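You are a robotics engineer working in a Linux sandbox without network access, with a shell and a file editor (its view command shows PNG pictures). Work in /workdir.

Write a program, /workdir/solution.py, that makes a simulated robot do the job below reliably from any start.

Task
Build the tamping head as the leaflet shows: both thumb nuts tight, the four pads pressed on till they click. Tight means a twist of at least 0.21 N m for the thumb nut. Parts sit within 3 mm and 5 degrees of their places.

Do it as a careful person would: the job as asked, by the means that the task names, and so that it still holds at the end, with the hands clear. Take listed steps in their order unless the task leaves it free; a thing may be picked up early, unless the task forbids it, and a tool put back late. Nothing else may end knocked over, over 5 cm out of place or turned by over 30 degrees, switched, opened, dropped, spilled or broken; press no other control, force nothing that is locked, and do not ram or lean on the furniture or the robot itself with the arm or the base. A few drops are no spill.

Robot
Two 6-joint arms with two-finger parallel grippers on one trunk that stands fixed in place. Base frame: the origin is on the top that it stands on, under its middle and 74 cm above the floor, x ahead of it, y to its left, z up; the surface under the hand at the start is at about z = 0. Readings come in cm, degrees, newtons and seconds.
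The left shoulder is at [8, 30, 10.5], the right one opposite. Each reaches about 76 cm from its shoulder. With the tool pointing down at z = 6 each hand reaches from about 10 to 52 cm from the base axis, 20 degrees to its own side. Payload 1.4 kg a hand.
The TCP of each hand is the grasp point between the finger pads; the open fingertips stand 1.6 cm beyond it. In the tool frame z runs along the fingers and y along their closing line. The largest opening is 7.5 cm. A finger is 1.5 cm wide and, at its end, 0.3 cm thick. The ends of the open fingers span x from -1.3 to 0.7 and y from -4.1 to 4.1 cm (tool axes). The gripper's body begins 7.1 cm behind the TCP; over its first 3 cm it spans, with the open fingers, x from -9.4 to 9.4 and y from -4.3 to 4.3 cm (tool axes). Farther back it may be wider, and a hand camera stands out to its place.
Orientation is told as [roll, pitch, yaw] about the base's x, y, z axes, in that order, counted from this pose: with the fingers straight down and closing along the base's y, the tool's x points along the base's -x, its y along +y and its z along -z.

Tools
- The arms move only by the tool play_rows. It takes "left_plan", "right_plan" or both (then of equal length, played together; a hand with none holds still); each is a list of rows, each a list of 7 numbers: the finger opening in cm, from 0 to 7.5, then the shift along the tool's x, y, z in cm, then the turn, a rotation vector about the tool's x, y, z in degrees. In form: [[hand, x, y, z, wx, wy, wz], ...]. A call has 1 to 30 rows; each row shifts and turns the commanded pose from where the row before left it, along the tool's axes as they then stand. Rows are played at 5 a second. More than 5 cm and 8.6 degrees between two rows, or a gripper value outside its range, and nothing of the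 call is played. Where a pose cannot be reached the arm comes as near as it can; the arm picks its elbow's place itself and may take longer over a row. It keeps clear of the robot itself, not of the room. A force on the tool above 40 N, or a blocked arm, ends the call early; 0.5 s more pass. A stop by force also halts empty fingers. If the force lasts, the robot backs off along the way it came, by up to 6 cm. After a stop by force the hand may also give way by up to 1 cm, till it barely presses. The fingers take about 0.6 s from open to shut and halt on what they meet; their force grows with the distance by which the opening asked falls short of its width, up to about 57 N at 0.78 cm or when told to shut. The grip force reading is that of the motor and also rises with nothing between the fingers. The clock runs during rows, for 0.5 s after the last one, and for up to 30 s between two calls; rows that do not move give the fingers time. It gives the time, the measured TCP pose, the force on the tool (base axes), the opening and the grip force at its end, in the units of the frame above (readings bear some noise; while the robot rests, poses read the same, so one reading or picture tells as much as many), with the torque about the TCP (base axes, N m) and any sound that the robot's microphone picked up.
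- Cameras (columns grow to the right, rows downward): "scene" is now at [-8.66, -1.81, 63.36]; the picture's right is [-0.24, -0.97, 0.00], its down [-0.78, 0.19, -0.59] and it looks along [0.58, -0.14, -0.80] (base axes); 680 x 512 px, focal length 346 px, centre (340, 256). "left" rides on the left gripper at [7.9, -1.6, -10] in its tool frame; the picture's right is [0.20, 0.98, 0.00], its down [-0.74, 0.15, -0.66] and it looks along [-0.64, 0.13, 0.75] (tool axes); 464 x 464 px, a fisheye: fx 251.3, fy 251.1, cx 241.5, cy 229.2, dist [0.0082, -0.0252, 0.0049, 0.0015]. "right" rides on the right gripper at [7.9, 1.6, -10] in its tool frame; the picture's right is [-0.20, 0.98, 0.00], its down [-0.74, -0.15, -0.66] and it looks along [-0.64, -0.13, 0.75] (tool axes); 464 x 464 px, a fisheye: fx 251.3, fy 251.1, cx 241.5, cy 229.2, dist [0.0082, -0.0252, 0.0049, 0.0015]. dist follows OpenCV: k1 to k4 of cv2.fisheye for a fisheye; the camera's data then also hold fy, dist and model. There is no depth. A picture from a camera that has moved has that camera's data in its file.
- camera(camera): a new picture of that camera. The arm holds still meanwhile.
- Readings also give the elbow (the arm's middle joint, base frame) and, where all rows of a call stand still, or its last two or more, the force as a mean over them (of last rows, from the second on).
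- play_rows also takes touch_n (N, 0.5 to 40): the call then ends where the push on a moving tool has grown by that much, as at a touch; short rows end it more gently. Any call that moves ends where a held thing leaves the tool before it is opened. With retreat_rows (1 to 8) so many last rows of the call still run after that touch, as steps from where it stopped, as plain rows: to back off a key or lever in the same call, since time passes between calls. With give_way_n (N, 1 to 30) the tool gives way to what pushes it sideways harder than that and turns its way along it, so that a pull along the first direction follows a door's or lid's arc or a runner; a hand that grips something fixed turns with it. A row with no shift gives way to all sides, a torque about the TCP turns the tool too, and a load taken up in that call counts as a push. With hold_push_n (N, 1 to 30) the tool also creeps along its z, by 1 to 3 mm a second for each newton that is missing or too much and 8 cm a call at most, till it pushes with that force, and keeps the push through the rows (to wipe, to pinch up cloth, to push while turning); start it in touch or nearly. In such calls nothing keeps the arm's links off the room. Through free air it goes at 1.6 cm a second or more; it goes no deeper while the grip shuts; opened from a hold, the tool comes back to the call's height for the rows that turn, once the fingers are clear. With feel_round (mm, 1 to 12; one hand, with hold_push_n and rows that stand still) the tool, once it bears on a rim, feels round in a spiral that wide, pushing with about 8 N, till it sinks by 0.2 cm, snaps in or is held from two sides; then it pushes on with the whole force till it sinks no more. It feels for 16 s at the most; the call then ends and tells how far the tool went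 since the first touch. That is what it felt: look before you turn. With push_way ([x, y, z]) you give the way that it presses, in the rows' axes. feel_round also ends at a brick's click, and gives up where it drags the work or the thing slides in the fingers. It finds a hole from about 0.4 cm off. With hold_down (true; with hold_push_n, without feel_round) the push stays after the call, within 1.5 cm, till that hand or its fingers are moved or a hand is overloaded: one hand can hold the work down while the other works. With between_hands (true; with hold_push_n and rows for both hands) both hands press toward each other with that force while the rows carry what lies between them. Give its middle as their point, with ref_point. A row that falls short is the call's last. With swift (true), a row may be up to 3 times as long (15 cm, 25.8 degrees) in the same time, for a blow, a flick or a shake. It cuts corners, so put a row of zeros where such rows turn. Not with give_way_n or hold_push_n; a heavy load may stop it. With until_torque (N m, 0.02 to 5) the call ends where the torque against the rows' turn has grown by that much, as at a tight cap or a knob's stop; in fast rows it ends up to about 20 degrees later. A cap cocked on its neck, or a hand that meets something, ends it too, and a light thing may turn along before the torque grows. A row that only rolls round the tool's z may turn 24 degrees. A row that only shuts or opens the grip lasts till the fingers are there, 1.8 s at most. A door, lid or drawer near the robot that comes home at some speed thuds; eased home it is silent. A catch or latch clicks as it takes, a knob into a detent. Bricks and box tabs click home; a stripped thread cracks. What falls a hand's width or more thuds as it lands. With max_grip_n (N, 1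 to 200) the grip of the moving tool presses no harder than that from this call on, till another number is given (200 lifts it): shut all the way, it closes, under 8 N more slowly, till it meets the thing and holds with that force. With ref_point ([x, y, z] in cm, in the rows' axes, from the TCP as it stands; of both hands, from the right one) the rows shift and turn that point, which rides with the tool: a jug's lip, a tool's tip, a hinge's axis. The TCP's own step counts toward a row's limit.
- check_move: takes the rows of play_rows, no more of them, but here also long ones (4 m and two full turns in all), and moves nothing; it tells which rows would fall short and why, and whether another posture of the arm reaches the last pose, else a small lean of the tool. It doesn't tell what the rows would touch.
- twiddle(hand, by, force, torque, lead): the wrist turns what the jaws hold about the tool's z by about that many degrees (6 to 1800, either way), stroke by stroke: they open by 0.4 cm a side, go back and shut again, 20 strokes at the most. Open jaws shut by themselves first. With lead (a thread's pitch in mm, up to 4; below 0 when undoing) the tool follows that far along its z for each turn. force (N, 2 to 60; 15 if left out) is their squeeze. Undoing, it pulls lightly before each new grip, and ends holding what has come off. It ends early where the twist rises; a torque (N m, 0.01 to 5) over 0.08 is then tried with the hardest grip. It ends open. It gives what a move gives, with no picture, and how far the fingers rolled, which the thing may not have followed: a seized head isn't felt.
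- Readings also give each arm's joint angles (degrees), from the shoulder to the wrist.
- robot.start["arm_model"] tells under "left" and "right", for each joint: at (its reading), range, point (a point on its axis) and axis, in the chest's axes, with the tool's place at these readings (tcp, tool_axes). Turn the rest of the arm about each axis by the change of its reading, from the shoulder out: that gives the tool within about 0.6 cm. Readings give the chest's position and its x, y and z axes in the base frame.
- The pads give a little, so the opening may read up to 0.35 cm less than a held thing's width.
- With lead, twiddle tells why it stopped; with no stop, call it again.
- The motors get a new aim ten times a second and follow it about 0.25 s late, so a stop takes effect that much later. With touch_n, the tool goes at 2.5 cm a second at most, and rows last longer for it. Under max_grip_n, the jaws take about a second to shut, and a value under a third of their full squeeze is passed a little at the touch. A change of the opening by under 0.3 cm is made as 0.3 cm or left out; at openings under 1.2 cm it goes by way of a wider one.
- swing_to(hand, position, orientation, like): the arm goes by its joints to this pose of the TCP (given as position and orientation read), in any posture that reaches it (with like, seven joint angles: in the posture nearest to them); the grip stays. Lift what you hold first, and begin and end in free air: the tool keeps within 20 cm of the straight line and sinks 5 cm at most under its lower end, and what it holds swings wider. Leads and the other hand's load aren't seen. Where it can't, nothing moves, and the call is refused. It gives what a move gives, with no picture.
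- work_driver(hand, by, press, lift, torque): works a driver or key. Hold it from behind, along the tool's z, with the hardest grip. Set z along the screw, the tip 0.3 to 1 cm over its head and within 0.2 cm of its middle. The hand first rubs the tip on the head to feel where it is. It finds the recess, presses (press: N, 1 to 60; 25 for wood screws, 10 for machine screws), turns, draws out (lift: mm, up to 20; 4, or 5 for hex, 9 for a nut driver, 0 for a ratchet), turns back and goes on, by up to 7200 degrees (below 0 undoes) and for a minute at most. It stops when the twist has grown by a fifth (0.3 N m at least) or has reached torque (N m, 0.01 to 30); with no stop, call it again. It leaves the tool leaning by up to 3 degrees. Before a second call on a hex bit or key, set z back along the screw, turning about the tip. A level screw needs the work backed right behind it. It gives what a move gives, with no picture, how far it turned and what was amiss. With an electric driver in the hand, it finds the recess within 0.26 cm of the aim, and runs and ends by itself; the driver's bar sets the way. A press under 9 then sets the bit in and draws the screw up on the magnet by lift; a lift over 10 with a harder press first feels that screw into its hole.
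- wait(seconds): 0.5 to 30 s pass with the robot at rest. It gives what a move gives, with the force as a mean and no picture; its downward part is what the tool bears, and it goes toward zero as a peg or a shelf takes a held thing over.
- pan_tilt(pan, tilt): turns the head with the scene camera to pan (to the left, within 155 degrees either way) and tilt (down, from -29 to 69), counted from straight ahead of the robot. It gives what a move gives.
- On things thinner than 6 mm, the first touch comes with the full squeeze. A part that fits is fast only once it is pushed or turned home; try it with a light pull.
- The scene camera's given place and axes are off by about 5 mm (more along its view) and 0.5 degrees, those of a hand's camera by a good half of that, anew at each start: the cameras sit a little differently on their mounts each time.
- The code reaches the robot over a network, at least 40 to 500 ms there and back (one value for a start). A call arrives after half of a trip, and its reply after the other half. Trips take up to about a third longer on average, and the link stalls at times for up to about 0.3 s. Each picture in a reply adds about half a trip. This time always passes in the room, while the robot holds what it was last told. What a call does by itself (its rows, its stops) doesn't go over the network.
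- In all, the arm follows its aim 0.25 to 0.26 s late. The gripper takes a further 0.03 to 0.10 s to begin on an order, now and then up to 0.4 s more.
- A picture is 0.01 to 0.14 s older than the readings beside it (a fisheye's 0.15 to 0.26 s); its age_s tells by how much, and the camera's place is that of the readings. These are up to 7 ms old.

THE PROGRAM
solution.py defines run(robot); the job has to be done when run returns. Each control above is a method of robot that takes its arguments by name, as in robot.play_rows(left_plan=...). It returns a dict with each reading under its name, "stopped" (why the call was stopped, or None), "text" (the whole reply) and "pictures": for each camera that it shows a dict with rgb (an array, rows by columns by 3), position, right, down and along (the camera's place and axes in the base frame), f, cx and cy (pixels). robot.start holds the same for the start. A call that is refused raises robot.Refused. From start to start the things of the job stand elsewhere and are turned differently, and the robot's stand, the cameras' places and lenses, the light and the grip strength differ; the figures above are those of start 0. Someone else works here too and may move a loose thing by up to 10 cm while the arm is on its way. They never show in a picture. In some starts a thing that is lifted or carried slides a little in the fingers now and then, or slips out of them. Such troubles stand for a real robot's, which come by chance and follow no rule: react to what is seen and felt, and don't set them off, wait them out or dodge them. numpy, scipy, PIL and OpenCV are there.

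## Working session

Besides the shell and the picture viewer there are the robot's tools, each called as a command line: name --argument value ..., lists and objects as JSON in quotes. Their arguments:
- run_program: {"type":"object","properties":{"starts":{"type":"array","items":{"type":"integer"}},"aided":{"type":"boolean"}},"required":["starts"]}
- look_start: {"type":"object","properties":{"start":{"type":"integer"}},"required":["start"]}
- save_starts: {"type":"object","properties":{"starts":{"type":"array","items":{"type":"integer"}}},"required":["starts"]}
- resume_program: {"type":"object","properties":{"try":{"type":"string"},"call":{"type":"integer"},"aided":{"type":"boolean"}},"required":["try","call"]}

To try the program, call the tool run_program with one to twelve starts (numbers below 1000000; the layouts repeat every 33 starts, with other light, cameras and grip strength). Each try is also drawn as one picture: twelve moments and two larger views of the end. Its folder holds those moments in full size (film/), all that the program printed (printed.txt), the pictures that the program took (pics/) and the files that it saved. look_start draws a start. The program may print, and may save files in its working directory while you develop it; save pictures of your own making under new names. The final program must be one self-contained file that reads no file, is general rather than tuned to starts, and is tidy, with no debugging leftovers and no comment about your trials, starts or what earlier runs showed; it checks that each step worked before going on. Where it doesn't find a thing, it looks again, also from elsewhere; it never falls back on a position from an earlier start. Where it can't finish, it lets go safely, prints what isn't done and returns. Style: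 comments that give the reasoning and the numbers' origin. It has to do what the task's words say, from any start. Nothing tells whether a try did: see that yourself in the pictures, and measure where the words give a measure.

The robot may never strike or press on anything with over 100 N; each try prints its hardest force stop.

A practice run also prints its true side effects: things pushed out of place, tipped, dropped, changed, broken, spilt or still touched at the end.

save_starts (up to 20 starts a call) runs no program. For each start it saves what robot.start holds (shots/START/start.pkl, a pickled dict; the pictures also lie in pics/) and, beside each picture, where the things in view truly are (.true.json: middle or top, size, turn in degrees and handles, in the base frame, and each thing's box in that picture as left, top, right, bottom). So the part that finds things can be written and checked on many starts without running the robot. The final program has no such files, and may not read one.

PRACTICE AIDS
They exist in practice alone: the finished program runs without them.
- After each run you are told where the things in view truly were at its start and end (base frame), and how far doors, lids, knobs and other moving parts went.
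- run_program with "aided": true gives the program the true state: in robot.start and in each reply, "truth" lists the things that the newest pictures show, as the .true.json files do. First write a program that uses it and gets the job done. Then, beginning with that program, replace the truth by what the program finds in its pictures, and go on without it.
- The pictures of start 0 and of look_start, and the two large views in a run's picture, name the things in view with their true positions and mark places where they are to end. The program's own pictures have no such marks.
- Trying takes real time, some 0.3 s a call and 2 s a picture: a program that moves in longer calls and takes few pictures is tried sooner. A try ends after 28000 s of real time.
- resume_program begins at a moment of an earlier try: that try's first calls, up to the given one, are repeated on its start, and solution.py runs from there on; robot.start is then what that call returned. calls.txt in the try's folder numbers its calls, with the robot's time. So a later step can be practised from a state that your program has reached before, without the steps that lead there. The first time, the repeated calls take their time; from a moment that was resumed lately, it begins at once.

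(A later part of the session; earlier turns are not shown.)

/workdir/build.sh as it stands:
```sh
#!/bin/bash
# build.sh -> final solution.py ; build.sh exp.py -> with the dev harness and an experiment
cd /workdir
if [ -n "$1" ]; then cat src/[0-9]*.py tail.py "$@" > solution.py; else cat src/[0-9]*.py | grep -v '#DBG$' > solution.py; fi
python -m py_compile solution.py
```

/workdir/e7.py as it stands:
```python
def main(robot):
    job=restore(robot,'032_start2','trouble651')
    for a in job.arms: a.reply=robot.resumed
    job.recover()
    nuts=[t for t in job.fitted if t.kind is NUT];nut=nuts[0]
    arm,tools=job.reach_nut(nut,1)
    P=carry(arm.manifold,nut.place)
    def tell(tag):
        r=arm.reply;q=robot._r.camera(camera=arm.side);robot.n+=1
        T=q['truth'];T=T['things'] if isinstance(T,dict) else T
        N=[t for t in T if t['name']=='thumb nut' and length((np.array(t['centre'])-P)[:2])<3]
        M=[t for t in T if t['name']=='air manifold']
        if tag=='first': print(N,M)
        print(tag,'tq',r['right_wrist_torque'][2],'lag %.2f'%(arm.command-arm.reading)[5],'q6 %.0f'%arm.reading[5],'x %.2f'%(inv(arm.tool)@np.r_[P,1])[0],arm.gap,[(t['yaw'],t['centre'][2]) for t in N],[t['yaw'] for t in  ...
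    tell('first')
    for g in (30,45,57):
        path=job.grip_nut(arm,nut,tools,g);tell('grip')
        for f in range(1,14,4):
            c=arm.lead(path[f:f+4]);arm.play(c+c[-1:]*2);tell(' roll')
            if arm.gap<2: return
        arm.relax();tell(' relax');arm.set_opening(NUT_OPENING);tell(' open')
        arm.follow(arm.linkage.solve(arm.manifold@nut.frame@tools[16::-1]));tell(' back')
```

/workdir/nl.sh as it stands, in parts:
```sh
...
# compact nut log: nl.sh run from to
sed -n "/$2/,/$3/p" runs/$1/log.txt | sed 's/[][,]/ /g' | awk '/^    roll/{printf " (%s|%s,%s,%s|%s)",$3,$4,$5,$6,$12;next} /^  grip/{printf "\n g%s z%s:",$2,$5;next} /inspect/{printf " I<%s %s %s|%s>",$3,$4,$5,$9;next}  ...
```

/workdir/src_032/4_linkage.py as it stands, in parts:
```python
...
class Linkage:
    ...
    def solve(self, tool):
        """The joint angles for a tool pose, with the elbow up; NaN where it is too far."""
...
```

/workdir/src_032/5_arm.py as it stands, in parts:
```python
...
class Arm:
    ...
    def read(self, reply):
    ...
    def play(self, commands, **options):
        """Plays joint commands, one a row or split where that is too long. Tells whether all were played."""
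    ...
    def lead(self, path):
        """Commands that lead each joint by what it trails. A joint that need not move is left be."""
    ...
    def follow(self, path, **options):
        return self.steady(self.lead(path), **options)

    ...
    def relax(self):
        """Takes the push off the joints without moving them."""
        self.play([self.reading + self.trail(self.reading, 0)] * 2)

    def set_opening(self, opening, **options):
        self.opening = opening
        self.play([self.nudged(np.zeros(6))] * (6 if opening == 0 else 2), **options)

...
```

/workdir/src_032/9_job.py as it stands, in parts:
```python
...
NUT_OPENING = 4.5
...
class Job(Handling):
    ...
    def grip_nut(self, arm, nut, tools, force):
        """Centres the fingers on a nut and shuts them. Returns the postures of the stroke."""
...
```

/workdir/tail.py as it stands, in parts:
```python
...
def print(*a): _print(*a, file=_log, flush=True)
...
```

```bash
cd /workdir && cat runs/034_start2/log.txt | cut -c1-250
```

```text
stroke right 0 216 21.3
  inspect True [ 0.02 -0.07  0.1  -0.65 -0.16  0.  ] 0.96 54
[{'name': 'thumb nut', 'centre': [24.7, -23.2, 9.5], 'size': [3.0, 3.0, 1.7], 'yaw': 16.0, 'tilt': 0, 'foot_top_z': [8.6, 10.3]}] [{'name': 'air manifold', 'centre': [33.4, -12.6, 5.0], 'size': [31.0, 6.8, 9.9], 'yaw': -129.0, 'tilt': 0, 'foot_top_z'
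first tq 0.05 lag 0.69 q6 -91 x -0.20 4.5 [(16.0, 9.5)] [-129.0]
  grip 30 [-0.06 -0.05 -0.11] 2.83 662
grip tq 0.0 lag 0.48 q6 -90 x -0.20 2.83 [(16.0, 9.5)] [-129.0]
 roll tq 0.15 lag 1.31 q6 -60 x 0.16 2.83 [(13.0, 9.5)] [-129.0]
 roll tq 0.26 lag 1.68 q6 -33 x 0.11 2.83 [(13.0, 9.5)] [-129.0]
 roll tq 0.33 lag 2.62 q6 -7 x 0.12 2.83 [(13.0, 9.5)] [-129.0]
 roll tq 0.4 lag 2.77 q6 20 x 0.03 2.8 [(13.0, 9.5)] [-129.0]
 relax tq 0.14 lag 0.40 q6 20 x 0.04 2.8 [(13.0, 9.5)] [-129.0]
 open tq 0.03 lag 0.39 q6 20 x 0.08 4.5 [(13.0, 9.5)] [-129.0]
 back tq -0.01 lag -0.10 q6 -90 x -0.16 4.5 [(13.0, 9.5)] [-129.0]
  grip 45 [-0.08 -0.03  0.01] 2.83 678
grip tq -0.06 lag 0.24 q6 -91 x -0.18 2.83 [(14.0, 9.5)] [-129.0]
 roll tq 0.21 lag 1.67 q6 -61 x 0.08 2.8 [(13.0, 9.5)] [-129.0]
 roll tq 0.3 lag 2.21 q6 -33 x 0.14 2.8 [(13.0, 9.5)] [-129.0]
 roll tq 0.36 lag 2.84 q6 -7 x 0.03 2.8 [(13.0, 9.5)] [-129.0]
 roll tq 0.48 lag 3.10 q6 20 x 0.04 2.8 [(13.0, 9.5)] [-129.0]
 relax tq 0.04 lag 0.33 q6 20 x 0.14 2.77 [(13.0, 9.5)] [-129.0]
 open tq 0.02 lag 0.35 q6 20 x 0.13 4.47 [(13.0, 9.5)] [-129.0]
 back tq -0.02 lag -0.20 q6 -90 x -0.37 4.47 [(13.0, 9.5)] [-129.0]
  grip 57 [ 0.12  0.02 -0.08] 2.83 694
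grip tq -0.06 lag -0.14 q6 -90 x -0.33 2.83 [(14.0, 9.5)] [-129.0]
 roll tq 0.25 lag 2.46 q6 -62 x -0.85 2.8 [(13.0, 9.5)] [-129.0]
 roll tq 0.5 lag 3.77 q6 -35 x -1.62 2.73 [(13.0, 9.5)] [-129.0]
 roll tq 0.0 lag 0.00 q6 -11 x -2.59 0.0 [(19.0, 9.5)] [-129.0]
```

```bash
cd /workdir && python - <<'EOF'
s=open('e7.py').read()
s=s[:s.index("    for g in (30,45,57)")]
s=s.replace("        if tag=='first': print(N,M)\n","").replace(",[t['yaw'] for t in M])",")")
s+='''    def back(k):
        arm.relax();arm.set_opening(NUT_OPENING);tell(' open')
        arm.follow(arm.linkage.solve(arm.manifold@nut.frame@tools[k]))
    def w(t): arm.read(robot.wait(seconds=t));tell('  wait')
    # decay at rest
    path=job.grip_nut(arm,nut,tools,30)
    for f in (1,5):
        arm.play(arm.lead(path[f:f+4]));tell(' roll');w(.5);w(2)
    back(slice(8,21))
    # late in the stroke, fresh grip
    path=job.grip_nut(arm,nut,tools[20:],30)
    for f in (1,4):
        arm.play(arm.lead(path[f:f+3]));tell(' roll')
    # undo, then fine steps
    for k in (22,18,14):
        arm.play(arm.lead(arm.linkage.solve(arm.manifold@nut.frame@tools[k+3:k-1:-1])));tell(' undo')
    for k in range(15,28):
        arm.play(arm.lead(arm.linkage.solve(arm.manifold@nut.frame@tools[k:k+1])));tell(' fine')
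    back(slice(27,None,-1))
    path=job.grip_nut(arm,nut,tools,45)
    ok=arm.play(arm.lead(path[1:9]),until_torque=.3);tell(' until %s'%ok)
'''
open('e7.py','w').write(s)
EOF
./build.sh e7.py
```

```text
(no output)
```

resume_program --try "032_start2" --call 651 --aided true

```text
start 2: the program ran to its end; ended at 1524 s after 72 calls; force stops 0; side effects: th nut0 is still touched; picture: runs/035_start2/film.png
truly, at the start (base frame, cm): air manifold middle [33.4, -12.6, 5.0], turned -129.0 degrees; cylinder barrel middle [56.3, 19.4, 2.5], turned 37.0 degrees; piston rod middle [26.1, 18.8, 3.8], turned -126.0 degrees; cylinder barrel middle [22.5, 10.4, 2.5], turned 4.0 degrees; piston rod middle [33.2, 13.6, 3.8], turned 34.0 degrees; cylinder barrel middle [15.7, 13.3, 2.5], turned -171.0 degrees; piston rod middle [57.7, 3.1, 3.8], turned 26.0 degrees; cylinder barrel middle [48.0, 7.6, 2.5], turned -49.0 degrees; piston rod middle [34.5, 31.3, 3.8], turned -8.0 degrees; guide plate middle [12.8, -7.2, 0.6], turned 95.0 degrees; tamping pad middle [30.6, -35.7, 1.3], turned -81.0 degrees; tamping pad middle [41.6, -54.1, 1.3], turned 54.0 degrees; tamping pad middle [20.8, -38.8, 1.3], turned 0.0 degrees; tamping pad middle [23.7, -53.3, 1.3], turned 45.0 degrees; thumb nut middle [37.0, -35.0, 0.9], turned -9.0 degrees; thumb nut middle [35.0, -44.1, 0.9], turned 142.0 degrees
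truly, at the end (base frame, cm): air manifold middle [33.4, -12.6, 5.0], turned -129.0 degrees; cylinder barrel middle [27.7, -19.6, 4.9], turned -62.0 degrees; piston rod middle [35.3, -10.3, 6.8], turned -164.0 degrees; cylinder barrel middle [31.5, -14.9, 4.9], turned -33.0 degrees; piston rod middle [31.4, -14.9, 6.8], turned 6.0 degrees; cylinder barrel middle [35.3, -10.3, 4.9], turned 145.0 degrees; piston rod middle [27.6, -19.6, 6.8], turned 1.0 degrees; cylinder barrel middle [39.1, -5.7, 4.9], turned -54.0 degrees; piston rod middle [39.1, -5.7, 6.8], turned -57.0 degrees; guide plate middle [33.4, -12.6, 8.0], turned 51.0 degrees; tamping pad middle [30.6, -35.7, 1.3], turned -81.0 degrees; tamping pad middle [20.8, -38.8, 1.3], turned 0.0 degrees; thumb nut middle [24.7, -23.2, 9.5], turned 14.0 degrees; thumb nut middle [42.1, -2.0, 9.5], turned -60.0 degrees; leaflet middle [59.8, -22.7, 13.3], turned -92.0 degrees; piston holder middle [41.0, 17.0, 0.8], turned -90.0 degrees
ok last [] troubles 0 real 214
```

```bash
cd /workdir && cat runs/035_start2/log.txt | cut -c1-250
```

```text
stroke right 0 216 21.3
  inspect True [ 0.02 -0.05  0.06 -0.67  0.17 -0.  ] 0.95 53
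first tq 0.05 lag 0.44 q6 -90 x -0.22 4.5 [(16.0, 9.5)]
  grip 30 [-0.05 -0.05  0.06] 2.83 662
 roll tq 0.16 lag 4.34 q6 -64 x 0.10 2.85 [(13.0, 9.5)]
  wait tq 0.15 lag 1.46 q6 -61 x 0.17 2.8 [(13.0, 9.5)]
  wait tq 0.19 lag 1.50 q6 -61 x 0.17 2.8 [(13.0, 9.5)]
 roll tq 0.12 lag 3.57 q6 -35 x 0.05 2.85 [(13.0, 9.5)]
  wait tq 0.27 lag 1.75 q6 -33 x 0.10 2.8 [(13.0, 9.5)]
  wait tq 0.23 lag 1.49 q6 -32 x 0.11 2.8 [(13.0, 9.5)]
 open tq 0.05 lag 0.13 q6 -32 x 0.18 4.5 [(13.0, 9.5)]
  grip 30 [ 0.01  0.   -0.05] 2.85 679
 roll tq 0.16 lag 3.62 q6 68 x -0.09 2.85 [(13.0, 9.5)]
 roll tq 0.14 lag 1.55 q6 93 x -0.16 2.85 [(13.0, 9.5)]
 undo tq -0.08 lag -2.80 q6 67 x -0.17 2.85 [(43.0, 9.5)]
 undo tq -0.07 lag -2.48 q6 38 x -0.13 2.85 [(76.0, 9.5)]
 undo tq -0.05 lag -2.46 q6 11 x -0.09 2.85 [(108.0, 9.5)]
 fine tq 0.1 lag 1.69 q6 14 x -0.05 2.85 [(103.0, 9.5)]
 fine tq 0.04 lag 2.15 q6 21 x -0.06 2.85 [(95.0, 9.5)]
 fine tq 0.1 lag 2.17 q6 27 x -0.07 2.83 [(87.0, 9.5)]
 fine tq 0.08 lag 2.18 q6 34 x -0.10 2.83 [(79.0, 9.5)]
 fine tq 0.08 lag 2.11 q6 41 x -0.10 2.83 [(71.0, 9.5)]
 fine tq 0.07 lag 2.10 q6 48 x -0.11 2.83 [(64.0, 9.5)]
 fine tq 0.08 lag 1.87 q6 55 x -0.14 2.83 [(56.0, 9.5)]
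 fine tq 0.09 lag 2.41 q6 62 x -0.14 2.83 [(49.0, 9.5)]
 fine tq 0.06 lag 2.42 q6 69 x -0.12 2.83 [(41.0, 9.5)]
 fine tq 0.05 lag 2.33 q6 77 x -0.14 2.83 [(33.0, 9.5)]
 fine tq 0.06 lag 2.60 q6 84 x -0.13 2.83 [(25.0, 9.5)]
 fine tq 0.11 lag 2.17 q6 93 x -0.12 2.83 [(17.0, 9.5)]
 fine tq 0.35 lag 3.48 q6 100 x -0.06 2.83 [(13.0, 9.5)]
 open tq 0.0 lag -0.53 q6 100 x -0.05 4.5 [(13.0, 9.5)]
  grip 45 [-0.07 -0.06 -0.03] 2.83 721
 until False tq -0.09 lag 0.00 q6 -84 x -0.19 2.8 [(14.0, 9.5)]
```

```bash
cd /workdir
for s in 0 1 2 5 7 10 13 15 17 22 24 28; do echo -n "$s: "; grep -B1 -E '^MARK (rel|rod|ate|nut)[0-9]' runs/032_start$s/log.txt | sed 's/[][]/ /g' | awk '/inspect/{printf "%s%.2f,%.2f|%s/%s ",($2=="True"?"":"!"),sqrt($3*$3+$4*$4),$5,$9,$10}'; echo; done; grep -h TROUBLE runs/032_start*/log.txt | sed 's/ [0-9]\+ .*//' | sort | uniq -c
```

```text
0: 0.31,-0.12|1.00/56 0.35,-0.35|1.00/56 0.30,-0.18|0.93/52 0.14,-0.07|0.79/44 0.02,0.02|0.92/23 0.02,0.02|0.92/23 0.09,-0.04|0.69/18 0.02,0.01|0.88/22 0.13,-0.02|0.95/179 0.06,0.05|0.98/55 0.09,0.10|0.96/54 
1: 0.25,-0.14|0.93/52 0.24,-0.11|0.96/54 0.17,-0.00|0.70/28 0.09,0.07|0.73/27 0.02,0.13|0.72/18 0.05,0.16|0.76/19 0.04,0.23|0.72/18 0.29,0.04|0.23/6 0.01,-0.01|0.94/187 0.04,0.12|1.00/56 0.14,0.10|0.98/55 
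2: 0.16,-0.21|1.00/56 0.25,-0.19|0.98/55 0.20,-0.05|1.00/52 0.06,0.04|0.97/68 0.02,0.02|0.88/22 0.02,0.05|0.92/23 0.14,0.73|0.29/6 0.06,0.05|0.69/18 0.01,-0.01|1.00/205 0.03,0.17|0.93/52 0.09,0.08|0.98/55 
5: 0.36,-0.17|1.00/55 0.30,-0.21|0.96/54 0.27,-0.16|1.00/56 0.24,-0.05|1.00/50 0.04,0.02|0.73/19 0.02,0.10|0.69/18 0.06,0.02|0.84/21 0.05,0.02|0.92/24 0.01,0.03|0.95/168 0.05,0.09|0.98/55 0.07,0.04|0.98/55 
7: 0.28,-0.17|0.98/54 0.22,-0.14|0.96/54 0.25,-0.17|0.82/46 0.14,-0.07|0.81/38 0.01,0.08|0.72/18 0.02,0.12|0.73/19 0.02,0.03|0.54/14 0.04,0.00|0.96/25 0.02,0.01|0.95/179 0.08,-0.06|0.84/47 0.09,0.11|0.91/51 
10: 0.20,-0.14|0.98/55 0.31,-0.25|0.98/55 0.34,-0.35|0.91/51 0.13,-0.18|0.84/47 0.07,0.11|0.80/20 0.01,0.03|0.77/20 0.01,0.02|0.76/19 0.01,0.04|0.96/24 0.02,-0.01|0.99/188 0.02,0.04|1.00/56 0.15,0.06|0.96/54 
13: 0.30,-0.16|0.93/50 0.28,-0.27|0.96/54 0.30,-0.37|0.80/56 0.22,-0.11|1.00/48 0.03,0.05|0.76/19 0.02,-0.01|0.85/22 
15: 0.13,-0.08|0.99/69 0.09,-0.06|0.99/69 
17: 0.23,-0.12|0.98/54 0.38,-0.35|0.80/45 0.04,-0.02|0.74/52 
22: 0.26,-0.18|0.98/55 0.22,-0.18|0.82/45 0.28,-0.22|1.00/54 0.16,-0.10|0.90/47 0.01,0.11|0.77/20 0.01,0.05|0.84/21 0.03,-0.03|0.84/21 0.00,-0.00|0.92/22 0.01,0.00|1.00/202 0.08,0.13|1.00/56 0.06,-0.06|0.95/53 
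24: 0.29,-0.23|0.93/52 0.30,-0.23|0.95/53 0.38,-0.24|1.00/55 0.16,-0.22|0.87/48 0.01,0.09|0.76/19 0.03,0.08|0.73/19 0.01,0.10|0.85/22 0.02,0.11|0.73/19 0.01,0.03|0.91/163 0.03,0.14|1.00/56 0.01,0.16|0.93/52 
28: 0.15,-0.16|0.96/67 0.31,-0.22|0.98/55 0.22,-0.11|0.98/55 0.16,-0.05|0.77/36 0.01,0.11|0.69/18 0.02,0.14|0.69/18 0.03,0.13|0.73/19 0.09,0.23|0.73/19 0.01,-0.01|1.00/199 0.06,0.05|0.84/47 0.11,0.14|0.93/52 
      2 TROUBLE a barrel has been moved
      1 TROUBLE a guide plate is not where it was
      1 TROUBLE a pad has been moved
      3 TROUBLE a pad is not between the fingers
      1 TROUBLE a piston rod has slipped out of the hand
      2 TROUBLE a thumb nut does not go down its stud
      2 TROUBLE a thumb nut is not between the fingers
     15 TROUBLE no arm can get a barrel to its place
      7 TROUBLE no arm can get a piston rod to its place
     58 TROUBLE the fingers did not close on a pad
     15 TROUBLE the fingers slipped off a thumb nut
      2 TROUBLE the left hand cannot get there
      7 TROUBLE the right hand cannot get there
```

```bash
cd /workdir && cat src/3_sight.py | sed -n 1,161p; cat dry.py
```

```text
# ---------------------------------------------------------------------------- pictures

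MAT_GREEN = 94  # the mat's green in a well exposed picture
EDGE_NOISE = 0.9  # px; well above the scatter, as neighbouring samples share their errors


def deviations(*sizes):
    return np.diag(np.square(sizes))


class View:
    """A picture with its lens, its brightness evened out by that of the green mat."""

    def __init__(self, picture):
        self.frame = pose(squared_up([picture['right'], picture['down'], picture['along']]), picture['position'])
        self.focal = np.array([picture['f'], picture.get('fy', picture['f'])])
        self.centre = np.array([picture['cx'], picture['cy']]) - 0.5
        self.fisheye = picture.get('dist')
        self.blockers = []  # solids in the base frame that may stand in the way
        image = np.asarray(picture['rgb'], np.float32)
        red, green, blue = cv2.split(cv2.blur(image, (5, 5)) + 1)
        mat = (green > red + 10) & (green > 1.12 * red) & (green > 0.95 * blue)
        self.image = image * float(np.clip(MAT_GREEN / np.median(green[mat]), 0.8, 1.35)) if mat.sum() > 500 else image

    def bend(self, angle):
        square, k = angle ** 2, self.fisheye
        return 1 + square * (k[0] + square * (k[1] + square * (k[2] + square * k[3])))

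    def pixels(self, points):
        """Pixels of points in the base frame."""
        local = carry(inv(self.frame), points)
        if self.fisheye is None:
            return local[..., :2] / np.maximum(local[..., 2:], 1e-3) * self.focal + self.centre
        off = length(local[..., :2]) + 1e-9
        angle = np.arctan2(off, local[..., 2])
        scale = angle * self.bend(np.minimum(angle, 1.3)) / off
        return local[..., :2] * scale[..., None] * self.focal + self.centre

    def on_level(self, pixels, z):
        """Where the rays of these pixels meet the height z (far away if they never do)."""
        flat = (np.asarray(pixels, float) - self.centre) / self.focal
        forward = np.ones(flat.shape[:-1])
        if self.fisheye is not None:
            angle = off = length(flat) + 1e-9
            for _ in range(6):
                angle = off / self.bend(angle)
            flat, forward = flat * (np.sin(angle) / off)[..., None], np.cos(angle)
        ray = np.concatenate([flat, forward[..., None]], -1) @ self.frame[:3, :3].T
        return self.eye + ray * (z - self.eye[2]) / np.minimum(ray[..., 2:], -1e-3)

    @property
    def eye(self):
        return self.frame[:3, 3]

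    def shows(self, points, border=4):
        pixels = self.pixels(points)
        inside = ((pixels > border) & (pixels < np.array(self.image.shape[1::-1]) - border)).all(-1)
        if self.fisheye is not None:  # the lens's image circle ends 62 degrees off its axis
            inside &= length(pixels - self.centre) < 268 - border
        return inside & ~hidden(self.blockers, self.eye, points)

    def colours(self, pixels):
        """Colours at an array of pixels (two or more leading axes); NaN outside the picture."""
        grid = np.asarray(pixels, np.float32).reshape(-1, pixels.shape[-2], 2)
        found = cv2.remap(self.image, grid[..., 0], grid[..., 1], cv2.INTER_LINEAR, borderValue=[np.nan] * 4)
        return found.reshape(pixels.shape[:-1] + (3,))

    def visible(self, frame, outline):
        edges = outline(carry(inv(frame), self.eye))
        return edges[self.shows(carry(frame, edges[:, :3]))]

    def drawn(self, frame, edges):
        """The pixels of an outline's samples, and their outward normals in the picture."""
        pixels = self.pixels(carry(frame, edges[:, :3]))
        along = self.pixels(carry(frame, edges[:, :3] + 0.01 * edges[:, 3:6])) - pixels
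        out = self.pixels(carry(frame, edges[:, :3] + 0.01 * edges[:, 6:9])) - pixels
        normals = along[:, ::-1] * (1, -1) / (length(along)[:, None] + 1e-12)
        return pixels, normals * np.sign((normals * out).sum(1))[:, None]

    def rates(self, frame, points):
        """How the pixels of points move with a step of their frame: points x 2 x 6."""
        pixels = self.pixels(carry(frame, points))
        return np.stack([(self.pixels(carry(frame @ to_pose(step), points)) - pixels) / 1e-3
                         for step in np.eye(6) * 1e-3], -1)

    def edges_near(self, pixels, normals, colours, reach):
        """For each sample the edge of its colour within reach: its pixel and its strength."""
        steps = np.arange(-reach - 1.5, reach + 1.51, 0.5)
        across = pixels[:, None] + steps[:, None] * normals[:, None]
        aside = (normals[:, ::-1] * (0.8, -0.8))[:, None]
        profile = sum(self.colours(across + k * aside) for k in (-1, 0, 1)) / 3
        change = np.nan_to_num(profile[:, :-4] - profile[:, 4:])
        drop = (change * colours[:, None]).sum(-1)
        steps, each = steps[2:-2], np.arange(len(pixels))
        peaks = drop[:, 1:-1] * (drop[:, 1:-1] >= drop[:, :-2]) * (drop[:, 1:-1] > drop[:, 2:])
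        best = np.argmax(peaks * np.exp(-0.5 * (steps[1:-1] / reach) ** 2), 1) + 1
        before, top, after = (drop[each, best + k] for k in (-1, 0, 1))
        offset = steps[best] + np.clip(0.25 * (before - after) / np.minimum(before - 2 * top + after, -1e-6), -0.5, 0.5)
        return pixels + offset[:, None] * normals, peaks[each, best - 1]

    def search(self, frame, outline, spread):
        """Coarse to fine, the pose whose outline meets the most edges. spread is the covariance
        of the step, in its own frame, that takes frame to the true pose."""
        root, reach, strayed = np.linalg.cholesky(spread), np.inf, np.zeros(6)
        while reach > 2.3:
            edges = self.visible(frame, outline)
            if len(edges) < 8:
                break
            edges = edges[np.linspace(0, len(edges) - 1, min(len(edges), 120)).astype(int)]
            pixels, normals = self.drawn(frame, edges)
            rates = self.rates(frame, edges[:, :3]) @ root
            squares, axes = np.linalg.eigh(np.einsum('npk,npl->kl', rates, rates) / len(edges))
            sizes = np.sqrt(np.maximum(squares, 1e-9))  # px for one deviation along each axis
            widths = np.minimum(3 * sizes, reach)
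            gauge = 1.5  # half the px between tries, widened till there are few enough of them
            while np.prod(2 * np.round(widths / gauge / 2) + 1) > 15000:
                gauge *= 1.1
            counts = np.round(widths / gauge / 2)
            grid = np.meshgrid(*(np.arange(-n, n + 1) * 2 * gauge / size for n, size in zip(counts, sizes)))
            steps = np.stack(grid, -1).reshape(-1, 6) @ axes.T
            moved = pixels + (steps @ rates.reshape(-1, 6).T).reshape(len(steps), -1, 2)
            change = self.colours(moved - 1.3 * gauge * normals) - self.colours(moved + 1.3 * gauge * normals)
            score = np.clip(np.nan_to_num(np.einsum('snc,nc->sn', change, edges[:, 9:])), -1, 2.5).mean(1)
            best = steps[np.argmax(score - 0.012 * ((strayed + steps) ** 2).sum(1))]
            frame, strayed, reach = frame @ to_pose(root @ best), strayed + best, min(reach / 2, 3 * gauge) * (gauge > 1.5)
        return frame

    def find(self, expected, outline, spread):
        return self.fit(expected, outline, spread, self.search(expected, outline, spread), (6, 4, 3, 2, 2))

    def fit(self, expected, outline, spread, start=None, reaches=(4, 3, 2, 2)):
        """Fits an outline to the picture's edges, held towards expected by spread."""
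        prior = np.linalg.inv(spread)
        frame = expected if start is None else start
        edges = self.visible(frame, outline)
        if len(edges) < 8:
            return Fit(expected, spread, 0, 0.0)
        for reach in reaches:
            pixels, normals = self.drawn(frame, edges)
            found, strength = self.edges_near(pixels, normals, edges[:, 9:], reach)
            rates = np.einsum('npk,np->nk', self.rates(frame, edges[:, :3]), normals)
            for power in (1, 1, 2, 2):
                miss = ((found - self.pixels(carry(frame, edges[:, :3]))) * normals).sum(1)
                weight = np.clip(strength - 0.7, 0, 1) / (1 + (miss / (0.35 * reach)) ** 2) ** power / EDGE_NOISE ** 2
                knowledge = prior + rates.T @ (rates * weight[:, None])
                pull = rates.T @ (weight * miss) - prior @ to_step(inv(expected) @ frame)
                frame = frame @ to_pose(np.linalg.solve(knowledge, pull))
        met = (strength > 1) & (abs(miss) < 1)
        return Fit(frame, np.linalg.inv(knowledge), met.sum(), met.mean())


class Fit:
    """A fitted pose, its covariance, and how many (and what share) of the samples met an edge."""

    def __init__(self, frame, covariance, count, share):
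        self.frame, self.covariance, self.count, self.share = frame, covariance, count, share

    def good(self, share=0.5, count=15):
        return bool(self.share >= share and self.count >= count)

"""dry run of the planner on true layouts with a perfect robot: python dry.py 0 1 2"""
from dev import *
import sys,traceback
import dev
G=vars(dev)
G.update(BAND=np.zeros(6),BAND_GROWTH=0,SAG=np.zeros(6),SLACK=np.zeros(6),mark=lambda *a:0,traceback=traceback)
for k in PARTS: k.weight=0
OUT=[];G['print']=lambda *a:OUT.append(' '.join(str(x) for x in a))
FURN=pickle.load(open('furn2.pkl','rb'))
def play(self,commands,**o):
    job=self.job;path=[self.command]
    for c in commands: path+=list(np.linspace(path[-1],np.clip(c,*self.linkage.limits),int(abs(c-path[-1]).max()/2)+2)[1:])
    job.rows+=len(commands);self.command=self.reading=path[-1]
    self.gap=self.opening or (self.held.kind.width if self.held else job.target.width)-.12
    J=np.array(path)+self.errors[:6];ign=job.part if not self.held else None
    if self.opening>0 or self.held:
        solids=[so for t in job.loose if t is not job.part for so in t.solids()]+ROBOT+[so for t in job.furniture for so in t.solids()]+arm_solids(job.other(self),job.other(self).joints)
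        g=clearance(self.balls(J,self.gap,self.held),solids,-9).min()
        if g<-.05: OUT.append('HIT %.2f %s'%(g,[f.name for f in traceback.extract_stack()[-7:-1]]))
    self.reply={'text':'click',self.side+'_wrist_torque':[0,0,.5],self.side+'_contact_force':0};job.robot.n+=1;return True
Arm.play=play;Arm.anchor=lambda s:0
Arm.steady=lambda s,c,free=True,**o:s.play(c)
SeeingArm.look=lambda s:None;SeeingArm.sight_fingers=lambda s,v:True
Bench.sight_work=lambda s,a,v:a.manifold;Bench.refine=lambda *a:True;Bench.look_around=lambda *a:[]
Handling.sight_held=lambda *a:True;Handling.aim=lambda s,a:a.manifold;Job.inspect=lambda *a:np.zeros(6)
_pick=Handling.pick
def pick(s,a,p,l): s.target=p.kind;s.part=p;return _pick(s,a,p,l)
Handling.pick=pick
def survey(s):
    for a in s.arms: s.park(a,None)
    if s.arms[0].manifold is not None: return
    T,F=FURN[s.s];K={k.name:k for k in CUES};s.furniture=[Thing(K[k],f) for k,f in F];T=[Thing(K[k],f) for k,f in T]
    for a in s.arms: a.manifold=[t for t in T if t.kind is MANIFOLD][0].frame
    s.loose=[t for t in T if t.kind is not MANIFOLD]
Bench.survey=survey
def go(s,seed=0):
    OUT.clear();r=Fake();r.start=S(s);r.n=0;job=Job(r);job.s=s;job.rows=0;job.part=None;t=time.time();rng=np.random.default_rng(s+100*seed)
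    for a in job.arms: a.job=job;a.errors[:6]=rng.normal(0,[.6,.6,.8,1.7,1.3,2.3]);a.stated_mount=a.stated_mount
    end='ok'
    try:
        job.persist(job.get_ready)
        if hasattr(job,'clear_ahead'): job.clear_ahead()
        for kind,xs,z in ((BARREL,PORTS,DECK),(ROD,PORTS,SPIGOT_TOP),(PLATE,[0],BARREL_TOP),(NUT,STUDS,PLATE_TOP)): job.fit_all(kind,xs,z)
        job.target=NUT
        for n in job.fitted[-2:]:
            n.frame[2,3]=PLATE_TOP;job.persist(job.tighten,n)
        job.fit_all(PAD,PORTS,ROD_TOP-SOCKET)
        for a in job.arms: job.park(a)
    except Trouble as e: end='FAIL '+str(e)
    open('v/dry%d.txt'%s,'w').write('\n'.join(OUT))
    pl=[l.split() for l in OUT if l.startswith('plan')];co=[float([x for x in l if x[0].isdigit()][0]) for l in pl]
    sys.stdout.write('%d %s plans %d max %.0f strokes %s rows %d %.0fs %s\n'%(s,end,len(pl),max(co+[0]),[l.split()[3] for l in OUT if l.startswith('stroke')],job.rows,time.time()-t,list(dict.fromkeys(l[:55].split(' ~')[0] for l in OUT if l.startswith(('HIT','Trying'))))[:3]));sys.stdout.flush()
    return job
if __name__=='__main__':
    for s in sys.argv[1:]: go(*map(int,s.split(':')))
```

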